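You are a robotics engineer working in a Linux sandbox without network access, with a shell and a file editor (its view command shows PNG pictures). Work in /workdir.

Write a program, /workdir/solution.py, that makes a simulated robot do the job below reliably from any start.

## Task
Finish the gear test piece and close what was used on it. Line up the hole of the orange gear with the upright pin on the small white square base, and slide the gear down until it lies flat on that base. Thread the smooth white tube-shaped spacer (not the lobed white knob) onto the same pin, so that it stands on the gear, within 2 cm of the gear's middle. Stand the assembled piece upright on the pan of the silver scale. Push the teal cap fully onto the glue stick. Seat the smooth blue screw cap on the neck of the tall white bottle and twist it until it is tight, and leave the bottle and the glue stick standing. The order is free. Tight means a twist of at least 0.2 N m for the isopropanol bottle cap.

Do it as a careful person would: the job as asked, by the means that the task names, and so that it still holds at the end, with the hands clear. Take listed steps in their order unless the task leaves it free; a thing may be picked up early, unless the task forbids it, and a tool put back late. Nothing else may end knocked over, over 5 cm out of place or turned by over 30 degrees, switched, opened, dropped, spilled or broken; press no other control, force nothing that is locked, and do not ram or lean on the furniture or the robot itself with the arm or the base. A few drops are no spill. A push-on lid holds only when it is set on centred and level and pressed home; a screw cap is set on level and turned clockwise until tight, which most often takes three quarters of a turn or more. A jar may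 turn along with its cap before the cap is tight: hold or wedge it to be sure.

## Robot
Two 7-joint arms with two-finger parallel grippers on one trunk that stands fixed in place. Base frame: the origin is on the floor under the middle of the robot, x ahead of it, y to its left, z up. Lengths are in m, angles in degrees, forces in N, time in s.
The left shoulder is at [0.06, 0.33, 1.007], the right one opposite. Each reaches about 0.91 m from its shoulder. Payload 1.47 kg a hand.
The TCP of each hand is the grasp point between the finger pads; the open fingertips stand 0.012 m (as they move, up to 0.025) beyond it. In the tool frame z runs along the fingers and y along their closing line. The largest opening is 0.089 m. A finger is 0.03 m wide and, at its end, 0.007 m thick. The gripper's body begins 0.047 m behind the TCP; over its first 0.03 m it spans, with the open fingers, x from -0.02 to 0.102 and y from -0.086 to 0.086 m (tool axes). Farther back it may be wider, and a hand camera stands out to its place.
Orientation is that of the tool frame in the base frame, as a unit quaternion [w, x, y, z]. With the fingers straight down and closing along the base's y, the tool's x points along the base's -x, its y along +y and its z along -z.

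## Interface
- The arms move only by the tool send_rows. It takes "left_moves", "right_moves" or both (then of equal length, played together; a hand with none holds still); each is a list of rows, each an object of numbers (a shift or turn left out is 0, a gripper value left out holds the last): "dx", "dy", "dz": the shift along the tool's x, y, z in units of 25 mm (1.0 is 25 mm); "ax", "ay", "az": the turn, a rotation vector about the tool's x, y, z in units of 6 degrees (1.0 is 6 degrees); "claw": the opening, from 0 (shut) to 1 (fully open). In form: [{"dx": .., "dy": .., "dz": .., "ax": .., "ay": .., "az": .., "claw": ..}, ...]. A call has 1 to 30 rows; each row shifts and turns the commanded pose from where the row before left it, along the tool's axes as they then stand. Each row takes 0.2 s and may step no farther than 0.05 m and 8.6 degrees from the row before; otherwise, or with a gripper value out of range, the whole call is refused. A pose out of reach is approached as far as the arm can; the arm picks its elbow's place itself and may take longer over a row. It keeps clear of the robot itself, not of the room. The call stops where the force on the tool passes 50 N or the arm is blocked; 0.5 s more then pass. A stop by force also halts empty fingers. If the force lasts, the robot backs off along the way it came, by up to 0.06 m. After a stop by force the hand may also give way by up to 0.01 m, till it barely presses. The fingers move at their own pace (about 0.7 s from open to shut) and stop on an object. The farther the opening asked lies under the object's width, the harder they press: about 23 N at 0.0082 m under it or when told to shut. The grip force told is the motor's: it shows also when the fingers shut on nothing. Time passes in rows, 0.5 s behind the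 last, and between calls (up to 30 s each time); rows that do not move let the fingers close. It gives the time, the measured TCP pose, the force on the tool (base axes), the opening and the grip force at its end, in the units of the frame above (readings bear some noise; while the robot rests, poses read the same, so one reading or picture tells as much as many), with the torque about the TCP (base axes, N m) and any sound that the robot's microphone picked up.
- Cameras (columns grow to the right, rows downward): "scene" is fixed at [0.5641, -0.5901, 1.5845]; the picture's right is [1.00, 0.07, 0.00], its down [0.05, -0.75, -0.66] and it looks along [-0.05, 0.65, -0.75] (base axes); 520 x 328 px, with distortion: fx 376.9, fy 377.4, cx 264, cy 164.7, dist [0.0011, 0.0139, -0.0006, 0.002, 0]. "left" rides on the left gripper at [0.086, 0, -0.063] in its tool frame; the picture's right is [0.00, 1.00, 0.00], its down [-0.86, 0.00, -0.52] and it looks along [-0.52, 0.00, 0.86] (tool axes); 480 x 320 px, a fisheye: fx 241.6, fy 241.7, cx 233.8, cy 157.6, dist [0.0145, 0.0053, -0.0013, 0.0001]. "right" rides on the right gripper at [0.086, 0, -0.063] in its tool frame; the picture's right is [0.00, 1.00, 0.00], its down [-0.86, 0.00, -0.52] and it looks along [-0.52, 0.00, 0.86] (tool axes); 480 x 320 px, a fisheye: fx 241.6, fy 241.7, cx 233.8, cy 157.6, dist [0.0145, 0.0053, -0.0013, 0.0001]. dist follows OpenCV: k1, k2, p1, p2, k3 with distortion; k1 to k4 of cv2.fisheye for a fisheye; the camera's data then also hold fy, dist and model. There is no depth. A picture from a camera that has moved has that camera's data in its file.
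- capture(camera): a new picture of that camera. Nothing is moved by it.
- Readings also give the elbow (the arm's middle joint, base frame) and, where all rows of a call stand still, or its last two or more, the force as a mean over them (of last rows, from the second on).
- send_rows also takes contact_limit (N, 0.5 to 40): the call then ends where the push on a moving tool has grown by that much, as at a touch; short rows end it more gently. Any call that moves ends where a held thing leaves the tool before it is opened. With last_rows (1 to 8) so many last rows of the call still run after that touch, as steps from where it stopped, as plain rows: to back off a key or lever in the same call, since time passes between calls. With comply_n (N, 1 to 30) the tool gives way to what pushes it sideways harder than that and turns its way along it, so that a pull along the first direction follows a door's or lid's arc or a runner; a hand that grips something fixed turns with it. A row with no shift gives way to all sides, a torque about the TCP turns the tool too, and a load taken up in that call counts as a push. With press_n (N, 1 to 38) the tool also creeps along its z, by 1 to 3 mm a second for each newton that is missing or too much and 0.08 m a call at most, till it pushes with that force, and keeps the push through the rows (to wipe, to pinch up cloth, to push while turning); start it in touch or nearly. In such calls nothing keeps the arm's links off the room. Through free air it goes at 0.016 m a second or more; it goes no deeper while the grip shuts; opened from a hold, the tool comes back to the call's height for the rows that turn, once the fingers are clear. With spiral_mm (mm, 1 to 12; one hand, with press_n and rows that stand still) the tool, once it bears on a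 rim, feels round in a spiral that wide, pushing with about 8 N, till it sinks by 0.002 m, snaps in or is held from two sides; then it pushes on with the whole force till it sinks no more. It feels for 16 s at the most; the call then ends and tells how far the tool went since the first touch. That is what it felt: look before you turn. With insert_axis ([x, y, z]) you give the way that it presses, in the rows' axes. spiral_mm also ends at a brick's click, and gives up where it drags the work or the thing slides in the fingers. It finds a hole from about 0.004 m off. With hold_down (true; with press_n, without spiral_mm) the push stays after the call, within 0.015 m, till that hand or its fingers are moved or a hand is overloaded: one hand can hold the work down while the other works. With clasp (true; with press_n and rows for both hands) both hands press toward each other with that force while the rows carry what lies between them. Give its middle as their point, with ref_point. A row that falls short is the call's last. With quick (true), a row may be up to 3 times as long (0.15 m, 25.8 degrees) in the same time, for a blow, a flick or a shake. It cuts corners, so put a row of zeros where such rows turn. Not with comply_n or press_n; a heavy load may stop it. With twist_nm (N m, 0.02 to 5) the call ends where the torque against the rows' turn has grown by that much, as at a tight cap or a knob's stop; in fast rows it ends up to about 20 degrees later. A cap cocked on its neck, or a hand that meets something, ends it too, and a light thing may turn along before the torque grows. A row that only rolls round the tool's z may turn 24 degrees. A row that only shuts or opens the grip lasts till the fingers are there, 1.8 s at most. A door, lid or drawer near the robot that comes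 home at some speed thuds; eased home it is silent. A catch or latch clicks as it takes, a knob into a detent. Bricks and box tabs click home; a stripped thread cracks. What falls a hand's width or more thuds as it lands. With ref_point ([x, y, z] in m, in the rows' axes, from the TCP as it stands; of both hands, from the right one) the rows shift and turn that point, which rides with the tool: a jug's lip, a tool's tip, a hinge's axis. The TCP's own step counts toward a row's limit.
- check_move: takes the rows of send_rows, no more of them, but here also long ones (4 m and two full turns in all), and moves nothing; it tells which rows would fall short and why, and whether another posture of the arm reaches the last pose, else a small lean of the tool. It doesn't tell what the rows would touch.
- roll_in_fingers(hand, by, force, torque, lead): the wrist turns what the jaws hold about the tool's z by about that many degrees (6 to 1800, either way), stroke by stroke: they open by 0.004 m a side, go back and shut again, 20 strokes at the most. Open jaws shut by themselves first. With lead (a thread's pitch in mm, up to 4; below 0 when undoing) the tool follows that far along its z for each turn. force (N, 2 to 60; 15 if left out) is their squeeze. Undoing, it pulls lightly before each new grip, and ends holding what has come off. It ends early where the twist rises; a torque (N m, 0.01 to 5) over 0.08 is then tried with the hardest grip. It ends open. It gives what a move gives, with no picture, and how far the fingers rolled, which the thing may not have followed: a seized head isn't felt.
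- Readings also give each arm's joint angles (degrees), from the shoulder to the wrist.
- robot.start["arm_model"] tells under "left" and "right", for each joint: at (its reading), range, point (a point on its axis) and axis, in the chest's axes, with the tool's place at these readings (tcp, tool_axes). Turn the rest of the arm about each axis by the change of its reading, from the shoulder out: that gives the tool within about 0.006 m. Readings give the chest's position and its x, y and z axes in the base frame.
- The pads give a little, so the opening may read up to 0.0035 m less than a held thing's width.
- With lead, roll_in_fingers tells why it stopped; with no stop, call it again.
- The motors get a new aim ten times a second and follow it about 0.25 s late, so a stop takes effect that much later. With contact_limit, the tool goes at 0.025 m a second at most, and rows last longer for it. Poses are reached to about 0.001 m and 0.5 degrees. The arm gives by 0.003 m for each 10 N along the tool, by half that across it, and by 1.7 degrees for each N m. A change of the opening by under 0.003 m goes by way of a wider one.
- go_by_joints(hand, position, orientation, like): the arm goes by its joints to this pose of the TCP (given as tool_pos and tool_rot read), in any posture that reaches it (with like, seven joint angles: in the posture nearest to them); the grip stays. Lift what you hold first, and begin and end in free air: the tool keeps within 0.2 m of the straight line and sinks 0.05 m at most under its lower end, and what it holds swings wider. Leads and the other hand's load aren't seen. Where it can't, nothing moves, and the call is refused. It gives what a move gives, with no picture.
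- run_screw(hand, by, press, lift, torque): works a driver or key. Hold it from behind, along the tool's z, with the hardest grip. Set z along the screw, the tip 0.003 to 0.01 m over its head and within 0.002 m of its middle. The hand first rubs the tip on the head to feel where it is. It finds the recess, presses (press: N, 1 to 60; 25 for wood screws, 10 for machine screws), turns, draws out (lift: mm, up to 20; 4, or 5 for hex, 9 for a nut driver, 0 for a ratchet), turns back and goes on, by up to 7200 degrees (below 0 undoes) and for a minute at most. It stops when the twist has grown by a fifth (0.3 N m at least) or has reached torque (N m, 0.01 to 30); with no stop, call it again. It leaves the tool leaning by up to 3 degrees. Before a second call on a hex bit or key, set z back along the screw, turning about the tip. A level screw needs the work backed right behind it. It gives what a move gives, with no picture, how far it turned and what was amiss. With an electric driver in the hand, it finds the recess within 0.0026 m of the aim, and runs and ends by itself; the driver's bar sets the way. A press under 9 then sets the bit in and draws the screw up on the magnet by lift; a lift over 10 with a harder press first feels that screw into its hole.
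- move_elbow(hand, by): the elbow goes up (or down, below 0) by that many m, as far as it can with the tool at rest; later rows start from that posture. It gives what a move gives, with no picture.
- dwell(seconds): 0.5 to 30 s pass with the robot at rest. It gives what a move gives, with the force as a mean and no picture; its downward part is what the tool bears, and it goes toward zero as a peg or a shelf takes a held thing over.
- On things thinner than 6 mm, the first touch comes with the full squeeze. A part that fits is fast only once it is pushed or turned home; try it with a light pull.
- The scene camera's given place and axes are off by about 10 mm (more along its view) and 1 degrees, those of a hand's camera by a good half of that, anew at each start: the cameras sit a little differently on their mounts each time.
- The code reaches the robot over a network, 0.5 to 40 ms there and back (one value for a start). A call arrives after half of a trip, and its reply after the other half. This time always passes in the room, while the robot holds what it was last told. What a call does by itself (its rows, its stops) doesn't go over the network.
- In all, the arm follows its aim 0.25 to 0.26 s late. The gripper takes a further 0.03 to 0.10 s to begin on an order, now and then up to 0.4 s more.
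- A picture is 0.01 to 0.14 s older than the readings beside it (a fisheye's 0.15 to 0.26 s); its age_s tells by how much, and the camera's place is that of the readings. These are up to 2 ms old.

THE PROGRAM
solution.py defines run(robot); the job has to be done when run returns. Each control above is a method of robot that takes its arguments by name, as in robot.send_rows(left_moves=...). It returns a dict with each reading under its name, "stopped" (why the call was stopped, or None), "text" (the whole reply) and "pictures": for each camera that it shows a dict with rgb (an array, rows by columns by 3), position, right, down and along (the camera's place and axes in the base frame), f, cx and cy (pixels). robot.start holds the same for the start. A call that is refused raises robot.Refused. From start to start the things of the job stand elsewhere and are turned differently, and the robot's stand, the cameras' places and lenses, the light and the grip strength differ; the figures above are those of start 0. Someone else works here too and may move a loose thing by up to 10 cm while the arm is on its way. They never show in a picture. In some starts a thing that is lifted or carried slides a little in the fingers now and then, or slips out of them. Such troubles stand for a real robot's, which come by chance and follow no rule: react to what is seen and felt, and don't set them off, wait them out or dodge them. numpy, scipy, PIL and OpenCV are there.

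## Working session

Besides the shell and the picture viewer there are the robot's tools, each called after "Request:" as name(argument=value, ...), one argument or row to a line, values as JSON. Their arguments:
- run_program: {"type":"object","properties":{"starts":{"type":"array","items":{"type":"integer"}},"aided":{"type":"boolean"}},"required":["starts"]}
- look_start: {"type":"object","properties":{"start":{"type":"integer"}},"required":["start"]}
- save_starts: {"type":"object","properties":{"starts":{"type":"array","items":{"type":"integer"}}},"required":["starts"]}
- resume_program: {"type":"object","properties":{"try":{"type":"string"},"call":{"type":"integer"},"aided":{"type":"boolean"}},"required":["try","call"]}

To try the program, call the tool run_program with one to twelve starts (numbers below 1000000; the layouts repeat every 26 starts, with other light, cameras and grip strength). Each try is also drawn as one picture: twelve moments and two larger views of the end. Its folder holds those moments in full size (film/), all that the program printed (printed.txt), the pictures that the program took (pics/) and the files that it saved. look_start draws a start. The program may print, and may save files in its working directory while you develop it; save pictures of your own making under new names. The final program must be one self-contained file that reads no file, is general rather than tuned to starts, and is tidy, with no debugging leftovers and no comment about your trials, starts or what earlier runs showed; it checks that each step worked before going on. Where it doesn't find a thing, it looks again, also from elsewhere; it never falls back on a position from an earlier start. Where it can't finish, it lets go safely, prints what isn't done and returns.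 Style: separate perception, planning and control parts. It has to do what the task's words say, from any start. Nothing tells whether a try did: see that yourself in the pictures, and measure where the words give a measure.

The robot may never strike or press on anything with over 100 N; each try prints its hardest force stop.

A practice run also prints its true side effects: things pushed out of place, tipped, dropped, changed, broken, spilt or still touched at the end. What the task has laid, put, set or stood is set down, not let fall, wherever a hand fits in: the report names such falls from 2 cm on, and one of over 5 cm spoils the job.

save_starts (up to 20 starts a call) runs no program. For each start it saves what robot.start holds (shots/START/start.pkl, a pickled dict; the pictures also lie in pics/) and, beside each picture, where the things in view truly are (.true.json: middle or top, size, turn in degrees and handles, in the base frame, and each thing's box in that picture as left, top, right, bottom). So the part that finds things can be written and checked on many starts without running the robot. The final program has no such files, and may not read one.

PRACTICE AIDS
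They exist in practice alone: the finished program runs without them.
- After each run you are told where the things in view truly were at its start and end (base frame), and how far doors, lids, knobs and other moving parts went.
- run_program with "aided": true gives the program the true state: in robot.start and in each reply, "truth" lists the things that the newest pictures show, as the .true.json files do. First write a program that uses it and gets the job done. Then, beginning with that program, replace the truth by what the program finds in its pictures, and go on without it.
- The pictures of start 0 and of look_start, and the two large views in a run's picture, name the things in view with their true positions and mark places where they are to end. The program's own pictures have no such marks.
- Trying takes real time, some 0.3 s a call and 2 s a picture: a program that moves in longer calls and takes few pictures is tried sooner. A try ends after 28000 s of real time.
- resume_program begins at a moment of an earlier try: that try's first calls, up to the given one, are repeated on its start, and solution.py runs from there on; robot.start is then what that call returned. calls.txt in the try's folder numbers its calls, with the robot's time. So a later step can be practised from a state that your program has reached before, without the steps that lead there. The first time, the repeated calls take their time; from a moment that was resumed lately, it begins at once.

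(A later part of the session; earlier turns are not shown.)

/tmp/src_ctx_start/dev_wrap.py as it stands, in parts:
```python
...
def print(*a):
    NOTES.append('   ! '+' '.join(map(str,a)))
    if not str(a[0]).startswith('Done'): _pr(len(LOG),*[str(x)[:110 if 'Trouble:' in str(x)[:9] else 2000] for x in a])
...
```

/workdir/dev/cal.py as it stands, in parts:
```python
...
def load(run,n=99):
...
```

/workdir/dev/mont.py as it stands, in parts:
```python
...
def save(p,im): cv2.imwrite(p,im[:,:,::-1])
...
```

```bash
cd /workdir; export OMP_NUM_THREADS=1; cat dev/n.py; python dev/n.py 027_start1033 150 290 170 | cut -c1-190 | grep -v "settle" | head -120
```

```text
import sys,re,glob
run=glob.glob(f'/workdir/runs/*{sys.argv[1]}')[-1]; a,b=int(sys.argv[2]),int(sys.argv[3]); cur=0; W=int(sys.argv[4]) if len(sys.argv)>4 else 170
for l in open(run+'/notes.txt'):
    m=re.match(r'(\d+) (\S+) (\S+) (.*)',l)
    if m: cur=int(m[1])
    if a<=cur<=b:
        if m:
            if m[2]=='capture' or 'settle' in m[3]: continue
            l=f"{cur} {'/'.join(m[3].split('/')[3:]).replace('/travel/go/move','~').replace('bring_over_carrier','boc')} {m[4]}".replace('stopped in row','STOP').replace("{'contact_limit': 4.0}",'')
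        print(l.rstrip()[:W])
150 lower_home/go/move  | l t194.1 [0.5475, 0.2924, 0.885] F[0.1, 0.4, 0.5] Tz-0.01 w0.0246 j7 -8.0
156 lower_home/feel_towards  | l t200.4 [0.5518, 0.2939, 0.8726] F[0.5, 0.6, 1.0] Tz0.02 w0.0246 j7 -9.4  STOP 6 (left hand): the force on the tool changed by as much as 
157 lower_home/press {'press_n': 5.0} | l t203.1 [0.5522, 0.2941, 0.8724] F[-0.2, 0.6, 5.6] Tz0.01 w0.0246 j7 -9.4
158 lower_home/go/move  | l t204.0 [0.5526, 0.2945, 0.8828] F[-0.1, -1.0, -0.5] Tz-0.01 w0.0246 j7 -9.0
162 lower_home/feel_towards  | l t208.6 [0.5489, 0.2951, 0.8728] F[1.1, -0.8, 2.4] Tz-0.01 w0.0246 j7 -9.3  STOP 7 (left hand): the force on the tool changed by as much a
163 lower_home/press {'press_n': 5.0} | l t211.2 [0.5486, 0.2949, 0.8726] F[0.7, -0.4, 3.7] Tz0.02 w0.0246 j7 -9.1
164 lower_home/go/move  | l t212.2 [0.5477, 0.2962, 0.8821] F[-0.1, 0.5, -0.3] Tz-0.01 w0.0246 j7 -7.9
166 lower_home/feel_towards  | l t214.5 [0.5489, 0.2928, 0.8797] F[-0.1, -0.3, 0.8] Tz0.02 w0.0246 j7 -7.9  STOP 4 (left hand): the force on the tool changed by as much a
167 lower_home/go/move  | l t215.4 [0.5496, 0.2932, 0.8851] F[-0.1, -0.4, -0.5] Tz-0.01 w0.0246 j7 -7.5
170 lower_home/feel_towards  | l t218.5 [0.5496, 0.2919, 0.8794] F[-0.7, 0.7, 0.6] Tz0.03 w0.0246 j7 -7.6  STOP 4 (left hand): the force on the tool changed by as much as
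171 lower_home/go/move  | l t219.4 [0.5487, 0.2919, 0.8849] F[-0.2, 0.7, -0.3] Tz0.01 w0.0246 j7 -7.8
177 lower_home/feel_towards  | l t225.7 [0.5513, 0.2948, 0.8726] F[0.2, 0.9, 0.6] Tz-0.02 w0.0246 j7 -8.5  STOP 7 (left hand): the force on the tool changed by as much as
178 lower_home/press {'press_n': 5.0} | l t228.4 [0.552, 0.2954, 0.8724] F[-1.3, 0.1, 6.0] Tz-0.02 w0.0246 j7 -8.8
179 lower_home/go/move  | l t229.3 [0.5511, 0.2955, 0.8813] F[0.3, 0.5, -0.1] Tz-0.01 w0.0246 j7 -7.6
185 lower_home/feel_towards  | l t235.8 [0.5489, 0.2941, 0.8726] F[-0.1, 0.6, 0.8] Tz0.0 w0.0246 j7 -7.8  STOP 7 (left hand): the force on the tool changed by as much as 
186 lower_home/press {'press_n': 5.0} | l t238.5 [0.5488, 0.2946, 0.8725] F[1.1, -0.4, 4.7] Tz0.01 w0.0246 j7 -8.1
187 lower_home/go/move  | l t239.4 [0.5477, 0.2943, 0.8823] F[0.0, -0.1, -0.2] Tz-0.02 w0.0246 j7 -6.8
193 lower_home/feel_towards  | l t245.4 [0.5486, 0.2929, 0.8788] F[0.2, 0.7, 0.5] Tz0.03 w0.0246 j7 -7.3  STOP 5 (left hand): the force on the tool changed by as much as 
194 lower_home/go/move  | l t246.3 [0.5483, 0.2926, 0.8865] F[0.1, -0.1, 0.4] Tz0.0 w0.0246 j7 -6.5
200 lower_home/feel_towards  | l t252.7 [0.5513, 0.292, 0.8726] F[-0.2, -0.2, -0.4] Tz-0.01 w0.0246 j7 -7.9  STOP 7 (left hand): the force on the tool changed by as much 
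201 lower_home/press {'press_n': 5.0} | l t255.4 [0.5514, 0.2922, 0.8724] F[-0.2, 0.6, 6.2] Tz0.03 w0.0246 j7 -7.9
202 lower_home/go/move  | l t256.3 [0.55, 0.2923, 0.8838] F[-0.5, 0.3, 0.3] Tz0.0 w0.0246 j7 -6.6
208 lower_home/feel_towards  | l t262.6 [0.5524, 0.2942, 0.8724] F[-0.3, -0.7, -0.5] Tz-0.01 w0.0246 j7 -8.1  STOP 6 (left hand): the force on the tool changed by as much
209 lower_home/press {'press_n': 5.0} | l t265.3 [0.5525, 0.2944, 0.8722] F[-0.2, -0.6, 3.5] Tz0.04 w0.0246 j7 -8.2
210 lower_home/go/move  | l t266.2 [0.5522, 0.2946, 0.8835] F[-0.8, -0.4, 0.0] Tz0.03 w0.0246 j7 -6.9
216 lower_home/feel_towards  | l t272.6 [0.5501, 0.2951, 0.8726] F[-0.8, -0.1, 0.8] Tz-0.04 w0.0246 j7 -6.7  STOP 7 (left hand): the force on the tool changed by as much 
217 lower_home/press {'press_n': 5.0} | l t275.4 [0.5503, 0.2954, 0.8724] F[0.0, -1.0, 5.3] Tz-0.01 w0.0246 j7 -6.9
218 lower_home/go/move  | l t276.3 [0.5487, 0.2948, 0.8819] F[0.1, 0.1, 0.1] Tz-0.03 w0.0246 j7 -5.5
222 lower_home/feel_towards  | l t280.3 [0.5466, 0.2943, 0.8797] F[-0.2, 0.7, 0.8] Tz0.0 w0.0246 j7 -5.8  STOP 4 (left hand): the force on the tool changed by as much as 
223 lower_home/go/move  | l t281.2 [0.5467, 0.2943, 0.885] F[0.2, 0.4, 0.1] Tz-0.01 w0.0246 j7 -5.9
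225 lower_home/feel_towards  | l t283.3 [0.5493, 0.2903, 0.8795] F[0.2, 0.4, 1.3] Tz-0.02 w0.0246 j7 -5.7  STOP 4 (left hand): the force on the tool changed by as much as
226 lower_home/go/move  | l t284.2 [0.5487, 0.2902, 0.8854] F[0.3, 1.1, -0.4] Tz0.0 w0.0246 j7 -5.1
227 lower_home/unload/put_aside~  | l t287.9 [0.5092, 0.2015, 0.8074] F[0.1, -0.8, 0.6] Tz0.05 w0.0246 j7 20.7
228 lower_home/unload/put_aside/set_down/go/move  | l t289.0 [0.5093, 0.2017, 0.8057] F[-0.5, -0.4, 0.2] Tz-0.01 w0.0246 j7 21.1
229 lower_home/unload/put_aside/set_down/feel_towards  | l t290.8 [0.5107, 0.2017, 0.7926] F[1.2, 0.7, 0.0] Tz-0.01 w0.0246 j7 19.4  STOP 7 (left hand): the force on the 
230 lower_home/unload/put_aside/set_down/release/set_opening  | l t291.7 [0.5107, 0.2018, 0.7925] F[0.6, 0.3, 0.1] Tz0.0 w0.0428 j7 19.4
231 lower_home/unload/put_aside/set_down/release/rise  | l t292.8 [0.5101, 0.2017, 0.8238] F[-0.3, 0.2, 0.0] Tz0.0 w0.0428 j7 23.3
232 lower_home/unload/put_aside/set_down/confirm  | l t293.9 [0.4741, 0.1874, 0.8474] F[0.2, -0.3, -0.7] Tz0.01 w0.0428 j7 34.0
   # measure glue cap 1 q 0.95 [510.9 200.1 759.6] [ 0.07 -0.34]
   ! Trouble: the glue cap does not go onto the glue stick
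235 boc/fetch/pick/set_opening  | l t295.8 [0.4742, 0.1875, 0.8473] F[-0.6, -0.5, -0.2] Tz-0.01 w0.0428 j7 34.0
236 boc/fetch/pick/approach~  | l t297.7 [0.469, 0.1883, 0.845] F[0.6, -1.1, 0.2] Tz0.01 w0.0428 j7 35.0
   # measure glue cap 1 q 0.94 [511.  200.1 759.6] [ 0.13 -0.3 ]
239 boc/fetch/pick/grip/go/move  | l t300.1 [0.5111, 0.2005, 0.8188] F[-0.1, -0.2, -0.1] Tz0.01 w0.0428 j7 22.6
   # measure glue cap 1 q 0.80 [511.1 199.9 759.6] [ 0.15 -0.24]
242 boc/fetch/pick/grip/feel_towards  | l t303.6 [0.5141, 0.2026, 0.7933] F[-0.4, -0.8, 0.9] Tz0.03 w0.0428 j7 19.3
248 boc/fetch/pick/grip/set_opening  | l t309.0 [0.5104, 0.2008, 0.793] F[-0.4, 0.3, 0.0] Tz-0.01 w0.0247 j7 19.9
   # in hand glue cap first [-1.01  0.69  0.41] true [ 0.27 -1.09 -0.42]
251 boc/approach~  | l t313.6 [0.5092, 0.2933, 0.9132] F[-1.1, -0.1, 0.1] Tz-0.01 w0.0247 j7 4.5
   # measure glue stick 1 q 0.94 [550.8 292.5 759.6] [1.21 0.19]
   # in hand glue cap later [-0.35  0.02  0.36] true [ 0.14 -0.95 -0.22]
254 boc/go/move  | l t316.4 [0.5511, 0.2943, 0.8857] F[-0.2, 0.7, 0.7] Tz-0.01 w0.0247 j7 -7.2
   # in hand glue cap later [-0.24  0.11  0.16] true [-0.  -1.  -0.5]
262 lower_home/feel_towards  | l t323.7 [0.5496, 0.294, 0.8727] F[-0.8, 0.2, 0.4] Tz0.01 w0.0247 j7 -8.5  STOP 6 (left hand): the force on the tool changed by as much as 
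263 lower_home/press {'press_n': 5.0} | l t326.4 [0.5502, 0.2945, 0.8727] F[-0.3, -0.2, 5.7] Tz-0.01 w0.0247 j7 -8.6
264 lower_home/go/move  | l t327.3 [0.5493, 0.2936, 0.8821] F[-0.4, -0.2, 0.2] Tz0.0 w0.0247 j7 -6.7
270 lower_home/feel_towards  | l t333.5 [0.5516, 0.2948, 0.8723] F[-0.1, -0.2, 0.1] Tz0.0 w0.0247 j7 -8.1  STOP 6 (left hand): the force on the tool changed by as much as
271 lower_home/press {'press_n': 5.0} | l t336.2 [0.5519, 0.2946, 0.8622] F[-1.0, -1.3, 6.3] Tz-0.02 w0.0247 j7 -9.1
272 press {'press_n': 5.0} | l t338.9 [0.5524, 0.2945, 0.8622] F[-1.7, -0.4, 6.1] Tz0.0 w0.0247 j7 -9.1
273 press {'press_n': 11.0} | l t341.6 [0.5529, 0.2944, 0.8611] F[-2.9, -1.1, 11.7] Tz-0.03 w0.0247 j7 -9.3 snap
274 leave_seated/release/set_opening  | l t342.9 [0.5527, 0.2947, 0.8611] F[-0.8, -0.6, -0.4] Tz0.02 w0.0429 j7 -9.1
275 leave_seated/release/rise  | l t344.1 [0.5509, 0.2958, 0.8848] F[0.5, 0.0, 1.2] Tz-0.02 w0.0429 j7 -6.7
276 leave_seated/confirm  | l t345.1 [0.5112, 0.2944, 0.9146] F[-0.4, -0.4, 0.1] Tz-0.01 w0.0429 j7 4.2
   # measure glue cap 1 q 0.94 [552.9 293.2 827.6] [2.18 0.76]
   ! Done: the cap on the glue stick
279 boc/fetch/pick/park~  | l t349.8 [0.3093, 0.5499, 1.1115] F[0.5, -0.4, 0.0] Tz-0.01 w0.0429 j7 -7.2
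280 boc/fetch/pick/set_opening  | r t350.7 [0.3074, -0.5474, 1.1051] F[-0.2, -0.8, -0.2] Tz0.0 w0.0526 j7 -21.3
281 boc/fetch/pick/approach~  | r t354.7 [0.4578, -0.1984, 0.8324] F[-0.6, 0.1, -0.2] Tz0.02 w0.0526 j7 18.4
   # measure bottle cap 1 q 0.87 [ 500.3 -200.5  759.6] [ 0.21 -0.68]
284 boc/fetch/pick/grip/go/move  | r t357.1 [0.5018, -0.1998, 0.8065] F[-0.1, 0.5, -0.4] Tz0.02 w0.0526 j7 15.3
   # measure bottle cap 1 q 0.82 [ 500.1 -200.6  759.6] [-0.2  -0.09]
287 boc/fetch/pick/grip/feel_towards  | r t360.2 [0.4999, -0.2024, 0.7845] F[0.0, 0.1, 0.0] Tz0.04 w0.0526 j7 15.3
```

```bash
cd /workdir; export OMP_NUM_THREADS=1; cat dev/pk.py; python dev/pk.py '027_*' | cut -c1-200; python dev/n.py 027_start1033 130 150 170
```

```text
import sys,pickle,glob,numpy as np,collections
C=collections.defaultdict(list)
for f in sorted(sum((glob.glob(f'/workdir/runs/{a}/log.pkl') for a in sys.argv[1:]),[])):
    s,l=pickle.load(open(f,'rb')); cur=[]
    for i,(n,k,r,st) in enumerate(l):
        if st[-2:]==['lower_home','feel_towards']:
            h='left' if 'left_moves' in k else 'right'; w=r[h+'_width']
            part='gear' if w>.045 else 'bcap' if w>.0315 else 'spacer' if w>.027 else 'gcap'
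            cur.append((part,np.array(r[h+'_tool_pos'])*1e3))
        if cur and 'lower_home' not in st:
            C[cur[0][0]].append(len(cur))
            if len(cur)>1: print(f.split('/')[-2][9:],cur[0][0],*[(p-cur[0][1]).round(1).tolist() for _,p in cur[1:]])
            cur=[]
for k,v in C.items(): print(k,collections.Counter(v))
1031 gcap [1.9, 0.4, -10.1]
1032 gcap [1.8, 0.5, 0.0] [1.0, 0.9, -10.3]
1033 gcap [3.5, 0.5, -6.5] [0.6, 1.7, -6.3] [0.6, -0.6, 0.6] [1.3, -1.5, 0.3] [3.0, 1.4, -6.5] [0.6, 0.7, -6.5] [0.3, -0.5, -0.3] [3.0, -1.4, -6.5] [4.1, 0.8, -6.7] [1.8, 1.7, -6.5] [-1.7, 0.9, 0.6] [
1033 gcap [2.0, 0.8, -0.4]
1035 bcap [2.5, -0.4, 0.5] [0.7, 0.9, -9.0]
1036 gcap [0.8, 0.5, -10.2]
1040 gcap [1.9, -0.3, 0.1] [0.4, 1.7, 0.1] [-0.3, 0.6, 0.0] [0.6, -1.5, 0.2] [2.4, 1.7, 0.1] [-0.8, 1.6, 7.0] [-1.5, -1.4, 7.1] [2.1, -1.4, -0.1] [3.0, 0.7, 0.1] [1.1, 2.4, 7.0] [-1.7, -0.1, 7.3] [0.4
1041 bcap [-1.0, 0.9, -9.0]
gear Counter({1: 12})
spacer Counter({1: 12})
gcap Counter({1: 8, 2: 3, 13: 2, 3: 1})
bcap Counter({1: 10, 3: 1, 2: 1})
   # measure glue cap 1 q 0.83 [449.7 278.  759.6] [ 0.18 -0.38]
132 boc/fetch/pick/grip/feel_towards  | l t176.1 [0.4509, 0.2807, 0.7939] F[0.8, -0.6, 0.1] Tz0.0 w0.043 j7 -32.4
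135 boc/fetch/pick/grip/set_opening  | l t179.0 [0.4495, 0.2795, 0.7926] F[0.1, -0.9, -0.7] Tz0.01 w0.0246 j7 -32.7
   # in hand glue cap first [-0.81  0.75  0.7 ] true [ 0.22 -0.94 -0.5 ]
138 boc/approach~  | l t183.6 [0.5085, 0.2934, 0.9143] F[0.0, -0.4, 0.1] Tz0.04 w0.0246 j7 5.0
   # measure glue stick 1 q 0.95 [549.5 292.3 759.6] [ 0.2  -0.54]
   # in hand glue cap later [-0.34  0.02  0.29] true [ 0.49 -0.82 -0.93]
141 boc/go/move  | l t186.3 [0.5506, 0.2959, 0.8847] F[0.3, -0.1, 0.2] Tz0.01 w0.0246 j7 -8.6
   # in hand glue cap later [-0.29  0.08  0.22] true [ 0.23 -1.34 -0.38]
149 lower_home/feel_towards  | l t193.2 [0.5483, 0.2934, 0.8791] F[0.0, -0.4, 1.3] Tz0.03 w0.0246 j7 -8.8  STOP 4 (left hand): the force on the tool changed by as much as
150 lower_home/go/move  | l t194.1 [0.5475, 0.2924, 0.885] F[0.1, 0.4, 0.5] Tz-0.01 w0.0246 j7 -8.0
```

```bash
cd /workdir; export OMP_NUM_THREADS=1; python dev/n.py 027_start1040 175 310 150 | grep -v "go/move" | cut -c1-150 | sed 's/lower_home\///; s/STOP.*//'
```

```text
   # in hand glue cap first [-1.07  0.92  1.03] true [ 0.65 -1.74 -0.07]
176 boc/approach~  | l t253.3 [0.3777, 0.1218, 0.9142] F[0.2, 0.1, -0.4] Tz0.01 w0.0246 j7 0.6
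   # measure glue stick 1 q 0.97 [412.  100.  759.9] [-0.41 -0.53]
   # in hand glue cap later [-0.15 -0.07 -0.21] true [ 0.1  -0.96 -0.42]
   # in hand glue cap later [ 0.24  0.02 -0.59] true [-0.28 -1.42  0.33]
187 feel_towards  | l t263.9 [0.4121, 0.101, 0.8734] F[0.8, 0.2, 0.8] Tz0.01 w0.0246 j7 2.6  
188 press {'press_n': 5.0} | l t266.6 [0.4129, 0.1006, 0.8733] F[-0.2, 0.5, 4.7] Tz0.0 w0.0246 j7 2.7
192 feel_towards  | l t271.3 [0.414, 0.1007, 0.8735] F[0.4, 0.3, 1.3] Tz0.01 w0.0246 j7 3.2  
193 press {'press_n': 5.0} | l t274.0 [0.414, 0.1008, 0.8733] F[-0.5, 0.3, 5.0] Tz0.0 w0.0246 j7 3.2
200 feel_towards  | l t281.3 [0.4125, 0.1027, 0.8735] F[0.8, 1.2, 0.5] Tz0.0 w0.0246 j7 1.9  
201 press {'press_n': 5.0} | l t284.1 [0.4137, 0.1017, 0.8734] F[-0.4, -0.5, 4.7] Tz-0.01 w0.0246 j7 1.9
204 feel_towards  | l t287.8 [0.4118, 0.1016, 0.8734] F[-0.6, 0.4, 0.4] Tz0.02 w0.0246 j7 3.1  
205 press {'press_n': 5.0} | l t290.5 [0.4123, 0.1011, 0.8732] F[0.1, -0.5, 5.2] Tz0.02 w0.0246 j7 3.2
212 feel_towards  | l t297.9 [0.4127, 0.0995, 0.8736] F[-0.2, -0.4, 0.1] Tz0.02 w0.0246 j7 2.8  
213 press {'press_n': 5.0} | l t300.6 [0.413, 0.0992, 0.8734] F[0.8, -0.2, 5.0] Tz0.0 w0.0246 j7 2.9
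219 feel_towards  | l t307.1 [0.4145, 0.1027, 0.8735] F[0.2, 0.2, 0.2] Tz0.03 w0.0246 j7 3.1  
220 press {'press_n': 5.0} | l t309.8 [0.4146, 0.1025, 0.8734] F[0.5, 0.2, 2.7] Tz-0.02 w0.0246 j7 3.0
224 feel_towards  | l t314.0 [0.4113, 0.1026, 0.8804] F[0.5, 0.6, 0.5] Tz0.0 w0.0246 j7 2.6  
228 feel_towards  | l t318.1 [0.4106, 0.0996, 0.8805] F[0.1, -0.3, 1.0] Tz-0.04 w0.0246 j7 2.9  
235 feel_towards  | l t325.5 [0.4142, 0.0996, 0.8733] F[0.1, 0.6, 0.3] Tz0.0 w0.0246 j7 3.2  
236 press {'press_n': 5.0} | l t328.3 [0.4143, 0.0994, 0.8732] F[-0.6, 0.6, 5.7] Tz0.0 w0.0246 j7 3.3
243 feel_towards  | l t335.6 [0.4151, 0.1017, 0.8735] F[-0.8, 0.5, -0.5] Tz0.03 w0.0246 j7 2.5  
244 press {'press_n': 5.0} | l t338.4 [0.4156, 0.1009, 0.8733] F[-0.5, 0.6, 5.2] Tz0.0 w0.0246 j7 2.6
249 feel_towards  | l t343.5 [0.4132, 0.1034, 0.8804] F[0.9, 0.1, 1.2] Tz0.01 w0.0246 j7 2.1  
256 feel_towards  | l t350.5 [0.4104, 0.1009, 0.8807] F[-0.3, -0.6, 1.0] Tz0.01 w0.0246 j7 1.9  
263 feel_towards  | l t357.6 [0.4125, 0.0988, 0.8803] F[-1.7, -0.3, -0.9] Tz0.02 w0.0246 j7 3.4  
265 unload/put_aside~  | l t362.2 [0.4302, 0.0015, 0.8082] F[-0.8, 0.3, -0.1] Tz0.0 w0.0246 j7 -23.0
267 unload/put_aside/set_down/feel_towards  | l t365.3 [0.4307, 0.001, 0.7935] F[-0.3, -0.6, 0.8] Tz-0.02 w0.0246 j7 -22.5  
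268 unload/put_aside/set_down/release/set_opening  | l t366.2 [0.4307, 0.001, 0.7935] F[0.0, -0.3, -0.7] Tz-0.03 w0.0427 j7 -22.5
269 unload/put_aside/set_down/release/rise  | l t367.3 [0.4299, 0.0011, 0.8233] F[0.2, -0.5, -0.1] Tz-0.01 w0.0427 j7 -23.6
270 unload/put_aside/set_down/confirm  | l t368.5 [0.4163, 0.0387, 0.8478] F[-0.1, 0.2, -0.4] Tz0.0 w0.0427 j7 -28.4
   # measure glue cap 1 q 0.99 [429.8  -1.1 759.9] [-0.45 -0.48]
   ! Trouble: the glue cap does not go onto the glue stick
273 boc/fetch/pick/park~  | l t374.6 [0.3118, 0.5521, 1.1084] F[0.3, 0.0, 0.0] Tz0.01 w0.0427 j7 -30.6
274 boc/fetch/pick/set_opening  | r t375.8 [0.3091, -0.5495, 1.1061] F[0.2, 0.6, 0.5] Tz-0.01 w0.0435 j7 -26.7
275 boc/fetch/pick/approach~  | r t380.7 [0.4059, -0.0301, 0.8452] F[0.1, 0.1, -0.5] Tz0.01 w0.0435 j7 -5.9
   # measure glue cap 1 q 0.98 [431.7  -0.2 759.9] [1.42 0.4 ]
   # measure glue cap 1 q 0.84 [431.5  -0.1 759.9] [-0.12  0.14]
281 boc/fetch/pick/grip/feel_towards  | r t386.8 [0.4316, 0.0003, 0.7921] F[-0.7, 0.0, 0.1] Tz0.02 w0.0435 j7 -2.3
286 boc/fetch/pick/grip/set_opening  | r t391.4 [0.4314, 0.0003, 0.7917] F[0.4, 0.4, 0.1] Tz0.01 w0.0249 j7 -2.0
   # in hand glue cap first [-0.58  0.56  0.31] true [ 0.57  0.16 -0.15]
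289 boc/approach~  | r t396.1 [0.386, 0.0698, 0.9135] F[-0.1, -0.5, -1.2] Tz-0.01 w0.0249 j7 4.1
   # measure glue stick 1 q 0.80 [414.6  99.7 759.9] [ 2.55 -0.3 ]
   # in hand glue cap later [ 0.12 -0.1  -0.26] true [ 0.41 -0.8  -0.75]
   # in hand glue cap later [-0.25 -0.1   0.19] true [ 0.54 -0.25  0.22]
295 feel_towards  | r t402.6 [0.4147, 0.1004, 0.8614] F[-0.4, -0.7, 2.0] Tz0.03 w0.0249 j7 6.5  
296 press {'press_n': 5.0} | r t405.3 [0.4145, 0.1008, 0.861] F[0.1, -1.1, 5.2] Tz-0.01 w0.0249 j7 6.6
297 press {'press_n': 11.0} | r t408.1 [0.4154, 0.1014, 0.8601] F[-1.3, -3.0, 11.4] Tz-0.01 w0.0249 j7 6.6 snap
298 leave_seated/release/set_opening  | r t409.4 [0.4152, 0.1012, 0.8601] F[-0.1, 0.8, 0.1] Tz0.0 w0.0426 j7 6.6
299 leave_seated/release/rise  | r t410.5 [0.4147, 0.0999, 0.8836] F[0.4, 1.4, 0.3] Tz-0.02 w0.0426 j7 6.0
300 leave_seated/confirm  | r t411.7 [0.3887, 0.0705, 0.9137] F[-0.9, -0.5, 0.0] Tz0.02 w0.0426 j7 4.4
   # measure glue cap 1 q 0.98 [415.4 100.8 827.9] [0.76 1.18]
   ! Done: the cap on the glue stick
303 boc/fetch/relocate/pick/set_opening  | r t413.9 [0.3888, 0.0703, 0.9132] F[-0.7, 0.7, 0.5] Tz-0.04 w0.0518 j7 4.4
304 boc/fetch/relocate/pick/approach~  | r t417.3 [0.5109, -0.1866, 0.8317] F[0.4, -1.3, 0.0] Tz0.02 w0.0518 j7 53.1
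   # measure bottle cap 1 q 0.94 [ 550.  -201.   759.9] [ 0.62 -0.19]
   # measure bottle cap 1 q 0.95 [ 550.  -201.2  759.9] [ 0.03 -0.18]
310 boc/fetch/relocate/pick/grip/feel_towards  | r t422.7 [0.5489, -0.2006, 0.7899] F[0.4, -1.2, -1.1] Tz-0.04 w0.0518 j7 51.3
```

```bash
cd /workdir; export OMP_NUM_THREADS=1; grep -l spiral runs/*/notes.txt | head; python - <<'E'
import pickle,numpy as np
s,l=pickle.load(open('runs/027_start1040/log.pkl','rb'))
for i in (175,178,181,186,187,191,199,264,270,288,291):
    n,k,r,st=l[i-1]; t=r.get('truth') or []
    t=t if isinstance(t,list) else t['things']
    print(i,n,list(r.get('pictures',{})),[(x['name'],x['centre'],x.get('tilt')) for x in t if 'glue' in x['name']])
print([x for x in t if 'glue' in x['name']])
print(l[186][2]['text'])
E
python dev/pk.py '017_*' '018_*' '020_*' '023_*' | cut -c1-160
```

```text
runs/012_start5/notes.txt
runs/013_start21/notes.txt
runs/013_start9/notes.txt
175 capture ['left'] [('glue stick', [0.413, 0.102, 0.803], 0), ('glue stick cap', [0.5, 0.279, 0.774], 0)]
178 capture ['left'] [('glue stick', [0.413, 0.102, 0.803], 0), ('glue stick cap', [0.378, 0.121, 0.895], 0)]
181 capture ['left'] [('glue stick', [0.413, 0.102, 0.803], 0), ('glue stick cap', [0.413, 0.102, 0.867], 0)]
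186 send_rows [] [('glue stick', [0.413, 0.102, 0.803], 0), ('glue stick cap', [0.413, 0.101, 0.866], 0)]
187 send_rows [] [('glue stick', [0.413, 0.102, 0.804], 0), ('glue stick cap', [0.412, 0.101, 0.854], 0)]
191 send_rows [] [('glue stick', [0.413, 0.102, 0.803], 0), ('glue stick cap', [0.414, 0.101, 0.867], 0)]
199 send_rows [] [('glue stick', [0.413, 0.101, 0.803], 0), ('glue stick cap', [0.412, 0.103, 0.867], 0)]
264 send_rows [] [('glue stick', [0.414, 0.101, 0.803], 0), ('glue stick cap', [0.413, 0.099, 0.866], 0)]
270 send_rows [] [('glue stick', [0.414, 0.101, 0.803], 0), ('glue stick cap', [0.431, 0.001, 0.774], 0)]
288 capture ['right'] [('glue stick', [0.414, 0.101, 0.803], 0), ('glue stick cap', [0.432, 0.0, 0.774], 0)]
291 capture ['right'] [('glue stick', [0.414, 0.101, 0.803], 0), ('glue stick cap', [0.386, 0.07, 0.896], 0)]
[{'name': 'glue stick', 'centre': [0.414, 0.101, 0.803], 'size': [0.025, 0.025, 0.087], 'yaw': 135.0, 'tilt': 0, 'foot_top_z': [0.76, 0.847]}, {'name': 'glue stick cap', 'centre': [0.386, 0.07, 0.896], 'size': [0.025, 0.025, 0.028], 'yaw': -149.0, 'tilt': 0, 'foot_top_z': [0.882, 0.91]}]
clock: 263.9
left_tool_pos: [0.4121, 0.101, 0.8734]
left_tool_rot: [0.0, 0.966, -0.26, 0.002]
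left_force: [0.8, 0.2, 0.8]
left_wrist_torque: [0.04, -0.03, 0.01]
left_width: 0.0246
left_finger_force: 28.4
left_joint angles: [22.5, -2.0, 10.6, 135.8, 0.5, 45.9, 2.6]
left_elbow: [0.0938, 0.3058, 1.3021]
right_tool_pos: [0.3091, -0.5494, 1.1061]
right_tool_rot: [0.002, 1.0, 0.002, -0.002]
right_force: [-1.2, -0.9, 0.3]
right_wrist_torque: [-0.01, -0.02, 0.02]
right_width: 0.0786
right_finger_force: 0.2
right_joint angles: [-3.9, -32.1, -26.3, 119.8, -13.9, 89.6, -26.7]
right_elbow: [-0.0562, -0.3436, 1.2816]
left joints allow a turn about the tool's z of: [170.0, -170.0]
chest position: [-0.0002, -0.0001, 1.0071]
chest axes: [[1.0, 0.0, 0.0], [0.0, 1.0, 0.0], [0.0, 0.0, 1.0]]
stopped in row 7 (left hand): the force on the tool changed by as much as was asked; the commanded pose now lies on the row's line, as far along as the tool got
115 gcap [0.5, -0.6, 0.1] [-1.0, 0.4, -0.7]
115 bcap [1.0, -0.1, -9.0]
117 spacer [1.9, -0.9, 0.6] [1.1, 0.8, -20.4]
117 gcap [0.7, 1.4, -7.6]
119 gcap [1.6, 0.8, -10.2]
119 bcap [0.9, -0.3, -0.4] [-1.1, 0.5, -9.7]
122 bcap [0.3, -0.1, -9.4]
129 bcap [0.7, 0.5, -9.6]
130 gear [2.5, -0.6, -37.0]
131 gear [2.3, 0.3, -36.7]
131 gcap [1.5, 0.6, -10.6]
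133 spacer [2.3, -1.1, -21.1]
133 gcap [0.0, 0.3, -0.1] [-0.2, 0.9, -10.4]
133 bcap [0.9, 2.5, -9.6]
136 gcap [0.5, 1.2, -10.2]
137 bcap [0.8, 1.4, -0.2] [-0.2, 2.0, -0.1] [-2.3, -0.6, -9.6]
138 bcap [1.2, -0.5, 0.3] [0.1, 0.5, -8.9]
139 gcap [2.3, 0.0, 0.1] [0.0, 1.6, -10.2]
200 spacer [-0.3, -1.1, 0.1] [-2.1, 1.5, -21.0]
200 bcap [2.3, 1.3, -0.3] [0.8, 1.3, -9.3]
201 bcap [0.9, -1.2, 0.1] [-1.0, 0.3, -0.1] [-2.8, -0.2, 0.2] [-1.5, -1.6, -9.4]
202 bcap [-0.1, -0.7, 0.0] [-0.9, 1.1, -9.2]
203 gcap [1.3, 0.5, -10.2]
204 spacer [0.7, -0.1, -0.1] [0.0, 1.6, -20.8] [-1.1, 0.5, -0.3] [0.4, -1.6, -20.9]
206 spacer [0.7, 0.6, 0.3] [-0.4, 1.4, -21.1]
206 gcap [0.3, 0.8, -10.4]
207 gear [0.6, -0.4, 0.1] [-1.5, 1.6, -36.9]
207 gcap [0.2, 0.3, -10.4]
207 bcap [1.8, 1.1, -0.1] [0.9, 2.2, 0.1] [-0.2, 0.4, -0.2] [-0.4, -1.2, 0.1]
207 bcap [1.6, 2.3, 1.0] [1.0, 1.1, 0.7] [-2.2, 0.8, 0.8] [-0.4, -0.4, 0.4]
207 bcap [2.3, 1.5, 0.3] [-0.1, 0.6, -9.3]
1002 gcap [1.0, 0.6, -10.3]
1002 bcap [0.2, 0.3, -9.1]
1004 bcap [1.7, 1.5, 0.2] [0.9, 2.1, -9.3]
1005 gcap [1.0, -0.7, -0.1] [0.1, 0.2, -10.4]
1008 gcap [0.2, -0.1, 0.4] [0.2, 1.3, -10.1]
1009 gear [3.0, 0.5, 0.5] [0.4, 1.6, -36.2]
1009 gcap [1.6, 0.9, -10.6]
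1011 gcap [1.2, 0.0, 0.0] [-0.1, 1.4, 0.1] [-1.5, -0.4, 0.2] [0.3, -1.7, 7.2] [1.0, 1.7, 0.3] [-1.4, -0.3, 7.0] [-1.9, -1.1, 6.5] [0.8, -0.8, -0.1]
1011 bcap [-0.4, -1.2, -9.5]
1012 bcap [1.5, -0.5, -0.1] [-0.4, 1.0, -0.3] [-0.8, 0.2, -9.5]
gear Counter({1: 40, 2: 2, 3: 2})
spacer Counter({1: 40, 3: 3, 2: 1, 5: 1})
gcap Counter({1: 29, 2: 9, 3: 5, 9: 1})
bcap Counter({1: 29, 2: 6, 3: 6, 5: 3, 4: 2})
```

```bash
cd /workdir; export OMP_NUM_THREADS=1; grep -h -B1 -A2 spiral runs/*/notes.txt | cut -c1-330; cat > dev/pk2.py <<'E'
import sys,pickle,glob,numpy as np,collections
C=collections.defaultdict(list)
NM={'gcap':('glue stick cap','glue stick'),'bcap':('isopropanol bottle cap','isopropanol bottle'),'gear':('printed gear','printed test axle'),'spacer':('printed spacer','printed test axle')}
for f in sorted(sum((glob.glob(f'/workdir/runs/{a}/log.pkl') for a in sys.argv[1:]),[])):
    s,l=pickle.load(open(f,'rb')); first=True
    for i,(n,k,r,st) in enumerate(l):
        if 'lower_home' not in st: first=True
        if st[-2:]==['lower_home','feel_towards']:
            h='left' if 'left_moves' in k else 'right'; w=r[h+'_width']
            part='gear' if w>.045 else 'bcap' if w>.0315 else 'spacer' if w>.027 else 'gcap'
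            def tr(r):
                t=r.get('truth') or []; t=t if isinstance(t,list) else t['things']
                return {x['name']:x for x in t}
            a,b=tr(r),tr(l[i-1][2])
            try:
                p,c=NM[part]; off=(np.array(b[p]['centre'])-b[c]['centre'])[:2]*1e3; off1=(np.array(a[p]['centre'])-a[c]['centre'])[:2]*1e3
                dz=(a[p]['foot_top_z'][0]-.76)*1e3
                C[part].append((first,*off,*off1,dz,h=='left',*(np.array(r[h+'_tool_pos'])-l[i-1][2][h+'_tool_pos'])[:2]*1e3))
            except KeyError: pass
            first=False
for k,v in C.items():
    v=np.array(v,float); home={'gcap':72,'bcap':177,'gear':11,'spacer':27}[k]; ok=v[:,5]<home
    f=v[:,0]>0
    print(k,len(v),'first: before',v[f,1:3].mean(0).round(2),v[f,1:3].std(0).round(2),'after',v[f,3:5].mean(0).round(2),v[f,3:5].std(0).round(2),'drift',v[:,7:9].mean(0).round(2),v[:,7:9].std(0).round(2))
    for hand in (0,1):
        m=f&(v[:,6]==hand); print('  left' if hand else '  right',m.sum(),v[m,3:5].mean(0).round(2),v[m,7:9].mean(0).round(2))
    d=np.hypot(v[:,3],v[:,4]).round(1)
    print('  ',{x:(int(ok[d==x].sum()),int((d==x).sum())) for x in np.unique(d)})
E
python dev/pk2.py '017_*' '018_*' '020_*' '023_*' '027_*'
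```

```text
63 send_rows run/thread_on_pin/feel_towards {'contact_limit': 4.0} | r t63.6 [0.362, 0.1853, 0.8291] F[0.2, -0.1, -0.2] Tz0.01 w0.0528 j7 43.6  stopped in row 4 (right hand): the force on the tool changed by as much as was asked; the commanded pose now lies on the row's line, as far along as the tool got
64 send_rows run/thread_on_pin/press {'press_n': 5.0, 'spiral_mm': 3.0} | r t83.7 [0.3598, 0.1869, 0.7925] F[0.2, 0.0, 4.3] Tz0.0 w0.0528 j7 44.8  
65 send_rows run/thread_on_pin/release/set_opening  | r t85.0 [0.3597, 0.1869, 0.7924] F[-0.1, 0.2, 0.4] Tz-0.01 w0.0711 j7 44.8  
66 send_rows run/thread_on_pin/release/rise  | r t86.2 [0.3588, 0.1868, 0.8154] F[0.0, -0.2, -0.3] Tz-0.01 w0.0711 j7 43.9  
--
99 send_rows run/thread_on_pin/feel_towards {'contact_limit': 4.0} | l t103.3 [0.6012, 0.2865, 0.836] F[0.1, 0.8, 0.6] Tz-0.02 w0.0299 j7 -5.3  stopped in row 4 (left hand): the force on the tool changed by as much as was asked; the commanded pose now lies on the row's line, as far along as the tool got
100 send_rows run/thread_on_pin/press {'press_n': 5.0, 'spiral_mm': 3.0} | l t107.9 [0.6003, 0.2866, 0.8151] F[0.3, 0.4, 0.9] Tz0.0 w0.0299 j7 -5.7  stopped in row 11 (left hand): it sank and bears again, or is held from two sides; the commanded pose is now the measured one
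101 send_rows run/thread_on_pin/release/set_opening  | l t108.9 [0.6003, 0.2866, 0.815] F[-0.2, 0.2, 0.2] Tz0.04 w0.0475 j7 -5.7  
102 send_rows run/thread_on_pin/release/rise  | l t110.0 [0.6003, 0.2858, 0.8451] F[0.1, -0.1, -0.3] Tz0.01 w0.048 j7 -4.3  
--
66 send_rows run/thread_on_pin/feel_towards {'contact_limit': 4.0} | l t68.3 [0.5792, -0.0881, 0.831] F[0.5, 0.2, -0.1] Tz0.0 w0.0527 j7 42.3  stopped in row 4 (left hand): the force on the tool changed by as much as was asked; the commanded pose now lies on the row's line, as far along as the tool got
67 send_rows run/thread_on_pin/press {'press_n': 5.0, 'spiral_mm': 3.0} | l t88.1 [0.5788, -0.0862, 0.7945] F[0.3, -0.4, 4.5] Tz0.05 w0.0527 j7 42.9  
68 send_rows run/thread_on_pin/release/set_opening  | l t89.5 [0.5787, -0.0861, 0.7944] F[0.2, 0.5, -0.5] Tz0.01 w0.0712 j7 42.9  
69 send_rows run/thread_on_pin/release/rise  | l t90.6 [0.581, -0.0851, 0.8169] F[0.3, -0.6, 0.0] Tz0.03 w0.0712 j7 42.1  
gear 56 first: before [-0.58 -0.56] [0.57 0.54] after [-0.16 -0.38] [0.76 0.63] drift [ 0.16 -0.14] [0.63 0.75]
  right 8 [ 0.13 -0.38] [ 0.55 -0.44]
  left 42 [-0.21 -0.38] [ 0.1  -0.05]
   {np.float64(0.0): (13, 14), np.float64(1.0): (24, 24), np.float64(1.4): (12, 14), np.float64(2.0): (1, 1), np.float64(2.2): (0, 2), np.float64(2.8): (0, 1)}
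spacer 66 first: before [-0.02 -0.65] [0.9  0.72] after [ 0.02 -0.47] [0.94 0.76] drift [0.04 0.11] [0.76 0.72]
  right 31 [ 0.23 -0.68] [ 0.08 -0.05]
  left 24 [-0.25 -0.21] [0.02 0.28]
   {np.float64(0.0): (11, 11), np.float64(1.0): (27, 29), np.float64(1.4): (11, 11), np.float64(2.0): (2, 6), np.float64(2.2): (5, 8), np.float64(3.6): (0, 1)}
gcap 107 first: before [-0.41 -0.63] [0.63 0.59] after [-0.1  -0.55] [0.77 0.57] drift [ 0.29 -0.09] [0.56 0.55]
  right 0 [nan nan] [nan nan]
  left 51 [-0.1  -0.55] [ 0.3  -0.05]
   {np.float64(0.0): (17, 21), np.float64(1.0): (12, 35), np.float64(1.4): (5, 28), np.float64(2.0): (0, 8), np.float64(2.2): (0, 10), np.float64(3.2): (0, 1), np.float64(3.6): (0, 1), np.float64(4.0): (0, 2), np.float64(4.1): (0, 1)}
bcap 91 first: before [-0.13 -0.4 ] [0.62 0.56] after [ 0.19 -0.33] [0.65 0.7 ] drift [0.18 0.06] [0.69 0.66]
  right 51 [ 0.2  -0.31] [ 0.16 -0.04]
  left 1 [ 0. -1.] [ 0.4 -1.1]
   {np.float64(0.0): (30, 30), np.float64(1.0): (18, 30), np.float64(1.4): (3, 12), np.float64(2.0): (0, 7), np.float64(2.2): (0, 9), np.float64(3.0): (0, 2), np.float64(3.2): (0, 1)}/workdir/dev/pk2.py:26: RuntimeWarning: Mean of empty slice.
  m=f&(v[:,6]==hand); print('  left' if hand else '  right',m.sum(),v[m,3:5].mean(0).round(2),v[m,7:9].mean(0).round(2))
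numpy/_core/_methods.py:136: RuntimeWarning: invalid value encountered in divide
  ret = um.true_divide(
```

```bash
cd /workdir; export OMP_NUM_THREADS=1; cat > dev/pk3.py <<'E'
import sys,pickle,glob,numpy as np,collections
from scipy.spatial.transform import Rotation as R
np.set_printoptions(precision=2,suppress=True,linewidth=160)
NM={'gcap':('glue stick cap','glue stick'),'bcap':('isopropanol bottle cap','isopropanol bottle'),'gear':('printed gear','printed test axle'),'spacer':('printed spacer','printed test axle')}
V=[]
for f in sorted(sum((glob.glob(f'/workdir/runs/{a}/log.pkl') for a in sys.argv[1:]),[])):
    s,l=pickle.load(open(f,'rb')); first=True
    for i,(n,k,r,st) in enumerate(l):
        if 'lower_home' not in st: first=True
        if st[-2:]==['lower_home','feel_towards'] and first:
            h='left' if 'left_moves' in k else 'right'; w=r[h+'_width']
            part='gear' if w>.045 else 'bcap' if w>.0315 else 'spacer' if w>.027 else 'gcap'
            q=l[i-1][2]; t=q.get('truth') or []; t=t if isinstance(t,list) else t['things']; b={x['name']:x for x in t}
            try:
                p,c=NM[part]; off=(np.array(b[p]['centre'])-b[c]['centre'])*1e3; A=R.from_quat(np.roll(q[h+'_tool_rot'],-1)).as_matrix(); off[2]=0
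                inh=(np.array(b[p]['centre'])-q[h+'_tool_pos'])*1e3; inh[2]=0
                V.append((h=='left',list(NM).index(part),*off[:2],*(off@A)[:2],*inh[:2],*(inh@A)[:2],np.degrees(np.arctan2(-A[0,1],A[1,1]))%360))
            except KeyError: pass
            first=False
V=np.array(V,float); np.save('/tmp/pk3.npy',V)
for h in (0,1):
  for lo,hi in ((0,150),(150,180),(180,210),(210,360)):
    m=(V[:,0]==h)&(V[:,-1]>=lo)&(V[:,-1]<hi)
    if m.sum(): print(h,lo,hi,m.sum(),'off base',V[m,2:4].mean(0),'tool',V[m,4:6].mean(0),'| inhand base',V[m,6:8].mean(0),'tool',V[m,8:10].mean(0),V[m,8:10].std(0))
print('std base',V[:,2:4].std(0),'tool',V[:,4:6].std(0),V[:,2:6].mean(0))
E
python dev/pk3.py '017_*' '018_*' '020_*' '023_*' '027_*'; sed -n 1,175p src/p1_see.py
```

```text
0 0 150 3 off base [-0.33 -0.33] tool [0.27 0.39] | inhand base [ 0.13 -0.2 ] tool [ 0.22 -0.1 ] [0.1  0.27]
0 150 180 18 off base [-0.06 -0.33] tool [-0.04  0.33] | inhand base [0.62 0.11] tool [ 0.62 -0.14] [0.91 0.27]
0 180 210 29 off base [-0.38 -0.62] tool [-0.57  0.49] | inhand base [0.08 0.03] tool [ 0.07 -0.01] [0.61 0.36]
0 210 360 40 off base [ 0.23 -0.57] tool [-0.21  0.59] | inhand base [0.24 0.21] tool [0.31 0.01] [0.69 0.29]
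1 0 150 28 off base [-0.64 -0.43] tool [-0.24  0.72] | inhand base [ 0.11 -0.11] tool [0.16 0.06] [0.87 0.33]
1 150 180 59 off base [-0.47 -0.59] tool [-0.33  0.7 ] | inhand base [-0.2  0. ] tool [-0.19  0.05] [0.94 0.31]
1 180 210 31 off base [-0.26 -0.71] tool [-0.37  0.64] | inhand base [-0.17 -0.07] tool [-0.19  0.01] [0.62 0.35]
std base [0.73 0.62] tool [0.74 0.55] [-0.28 -0.56 -0.3   0.61]
# --------------------------------------------------------------------------------------
# Perception: camera calibration, a search by colour, and outlines fitted to edges
# --------------------------------------------------------------------------------------

CAMERA_IN_TOOL = np.array([0.0862, 0.0, -0.063])
CAMERA_AXES = Rotation.from_euler("YZ", [-31.14, 90.0], degrees=True).as_matrix()
WORK_AREA = ((0.2, 1.0), (-0.6, 0.75))
WITHIN_REACH = ((0.24, 0.74), (-0.55, 0.65))
MAP_CELL, TEXTURE_CELL = 0.0025, 0.00125
DEPTH_DOUBT, CROSS_DOUBT = 0.0027, 0.0007
FAIR_FIT, GOOD_FIT, ASKEW_FIT = 0.33, 0.5, 0.6

# Other round white things pass for the spacer unless more is asked of it.
LEAST_FIT = {"spacer": 0.72}

# Mixes of red, green and blue that are high on things of these colours.
LIGHT, DARK = (0.1, 0.3, 0.6), (-0.4, -0.3, -0.3)
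ORANGE, BLUE, TEAL = (0.9, 0.4, -0.8), (-0.8, 0.0, 0.8), (-0.9, 0.9, 0.0)

# An outline shows where the camera sees one of its faces: the wall's outer or inner side
# (1 or -1), or the upper or lower end (1 or -1).
ALL_ROUND, NEAR, FAR, UPPER_HOLE, LOWER_HOLE = (1, 1), (1, -1), (-1, 0), (0, 1), (0, -1)


def camera_axes(picture):
    return Rotation.from_matrix(np.array([picture[key] for key in ("right", "down", "along")]).T
                                ).as_matrix()


def tool_frame_of(picture):
    """The TCP and the tool's axes that go with a hand camera's picture."""
    axes = camera_axes(picture) @ CAMERA_AXES.T
    return np.array(picture["position"]) - axes @ CAMERA_IN_TOOL, axes


def ramp(values, start, end):
    return np.clip((values - start) / (end - start), 0.0, 1.0)


def area_around(point, reach):
    return [(middle - reach, middle + reach) for middle in point[:2]]


def level_grid(cell, height, area=WORK_AREA):
    x, y = np.meshgrid(*(np.arange(low, high, cell) for low, high in area), indexing="ij")
    return np.stack([x, y, np.full_like(x, height)], -1).astype(np.float32)


def read(image, pixels, interpolation=cv2.INTER_LINEAR):
    """An image's values at a table of pixel positions; zero outside the image."""
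    return cv2.remap(image, pixels.astype(np.float32), None, interpolation)


class View:
    """A hand camera's picture with the camera's corrected pose."""

    def __init__(self, hand, picture, opening):
        self.hand, self.picture = hand, picture
        self.tool_point, self.tool_axes = tool_frame_of(picture)
        self.given_point, self.given_axes = np.array(picture["position"]), camera_axes(picture)
        self.point, self.axes = self.given_point, self.given_axes
        self.colour = cv2.GaussianBlur(picture["rgb"].astype(np.float32), (0, 0), 0.6)
        self.wood = np.zeros(3)
        self.opening = opening

    def correct(self, mount):
        """Apply the shift and turn by which the camera really sits on its mount."""
        self.point = self.given_point + self.given_axes @ mount[:3]
        self.axes = self.given_axes @ Rotation.from_rotvec(mount[3:]).as_matrix()

    def project(self, points):
        local = (points - self.point) @ self.axes
        aside = np.hypot(local[..., 0], local[..., 1])
        angle = np.minimum(np.arctan2(aside, local[..., 2]), 1.6)
        lens = self.picture
        stretch = angle * np.polyval([*lens["dist"][3::-1], 1.0], angle ** 2) / (aside + 1e-9)
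        return local[..., :2] * stretch[..., None] * [lens["f"], lens["fy"]] + [lens["cx"], lens["cy"]]

    def without(self, mask, solids):
        """The mask with the pictures of these convex solids cut out."""
        mask = mask.copy()
        for corners in solids:
            hull = cv2.convexHull(np.round(self.project(corners)).astype(np.int32))
            cv2.fillConvexPoly(mask, hull, 0)
            cv2.polylines(mask, [hull], True, 0, 4)
        return mask

    @cached_property
    def open_pixels(self):
        """1 where the picture shows the room, 0 at its border and on the hand itself."""
        rows, columns = np.indices(self.colour.shape[:2])
        lens, jaw = self.picture, self.opening / 2
        mask = np.hypot(columns - lens["cx"], rows - lens["cy"]) < 255
        mask &= (rows > 3) & (rows < 0.92 * len(rows)) & (columns > 3) & (columns < columns.max() - 3)
        boxes = [((-0.016, 0.016), (jaw, jaw + 0.013), (-0.03, fingertip_length(self.opening))),
                 ((-0.018, 0.018), (jaw, jaw + 0.045), (-0.06, -0.035))]
        solids = [self.tool_point + np.array(list(product(*box))) * [1, side, 1] @ self.tool_axes.T
                  for box in boxes for side in (1, -1)]
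        return self.without(mask.astype(np.uint8), solids)

    @cached_property
    def tones(self):
        """Blueness, greenness and brightness, on a log scale that takes out the shading."""
        red, green, blue = np.moveaxis(np.log(self.colour + 4.0), -1, 0)
        return np.stack([blue - red, green - (red + blue) / 2, (red + green + blue) / 3], -1)

    @cached_property
    def classes(self):
        """How well each pixel fits each colour, judged against the bench's wood."""
        blue, green, bright = np.moveaxis(self.tones - self.wood, -1, 0)
        grey = ramp(blue, 0.35, 0.6) * ramp(blue, 1.2, 1.0) * ramp(np.abs(green), 0.2, 0.1)
        wood = ramp(blue, -0.4, -0.28) * ramp(blue, 0.5, 0.35) * ramp(np.abs(green), 0.14, 0.08)
        warmth = self.colour @ ORANGE
        classes = {
            "wood": wood,
            "orange": ramp(warmth / np.median(warmth[wood >= 0.5 * wood.max()]).clip(20), 1.0, 1.7),
            "dark": ramp(bright, 0.1, -0.4),
            "grey": grey * ramp(bright, -0.9, -0.5),
            "white": grey * ramp(bright, -0.1, 0.3),
            "blue": ramp(blue, 1.0, 1.4) * ramp(green, 0.2, 0.1),
            "teal": ramp(blue, 0.7, 1.1) * ramp(green, 0.14, 0.25)}
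        return {name: image.astype(np.float32) for name, image in classes.items()}

    def steepness(self, points):
        """The cosine of the angle from the vertical under which the points are seen."""
        return unit(self.point - points)[..., 2]


def bench_texture(view, grid):
    """The view laid flat on the bench and evened out, and where it can be trusted."""
    pixels = view.project(grid)
    flat = read(np.ascontiguousarray(view.tones[..., 2]), pixels, cv2.INTER_CUBIC)
    fine = cv2.GaussianBlur(flat, (0, 0), 1.2) - cv2.GaussianBlur(flat, (0, 0), 6)
    fine /= np.sqrt(cv2.GaussianBlur(fine * fine, (0, 0), 10)) + 0.004
    usable = read(view.open_pixels, pixels, cv2.INTER_NEAREST) * (view.steepness(grid) > 0.62)
    return np.clip(128 + 45 * fine, 0, 255).astype(np.uint8), cv2.erode(usable, np.ones((25, 25)))


def matched_rays(views, height, levels):
    """Pairs of rays, in camera axes, that show the same patch in two views of one camera."""
    grid = level_grid(TEXTURE_CELL, height)
    textures = [bench_texture(view, grid) for view in views]
    corners = [cv2.goodFeaturesToTrack(image, 500, 0.03, 12, mask=usable, blockSize=15)
               for image, usable in textures]
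    matches = []
    for a, b in combinations(range(len(views)), 2):
        if views[a].hand != views[b].hand or corners[a] is None:
            continue
        here = corners[a][read(textures[b][1], corners[a], cv2.INTER_NEAREST)[:, 0] > 0]
        if len(here) < 5:
            continue
        there, found, misfit = cv2.calcOpticalFlowPyrLK(
            textures[a][0], textures[b][0], here, None, winSize=(23, 23), maxLevel=levels)
        good = (found[:, 0] > 0) & (misfit[:, 0] < 20)
        spots = [grid[0, 0] + TEXTURE_CELL * cells[good, 0, ::-1] @ np.eye(2, 3) for cells in (here, there)]
        matches.append([(view, unit(spot - view.point) @ view.axes)
                        for view, spot in zip((views[a], views[b]), spots)])
    return matches


def calibrate(views):
    """Find each camera's mount and the bench's height, so that all views agree on the bench.

    A patch above the bench is displaced only along its parallax, so the two directions are
    judged apart and such a patch still counts across it.
    """
    def apply(values):
        mounts = dict(zip(HANDS, values[1:].reshape(2, 6)))
        for view in views:
            view.correct(mounts[view.hand])
        return mounts

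    def misfits(values, matches, tolerance):
        apply(values)
        gaps = []
```

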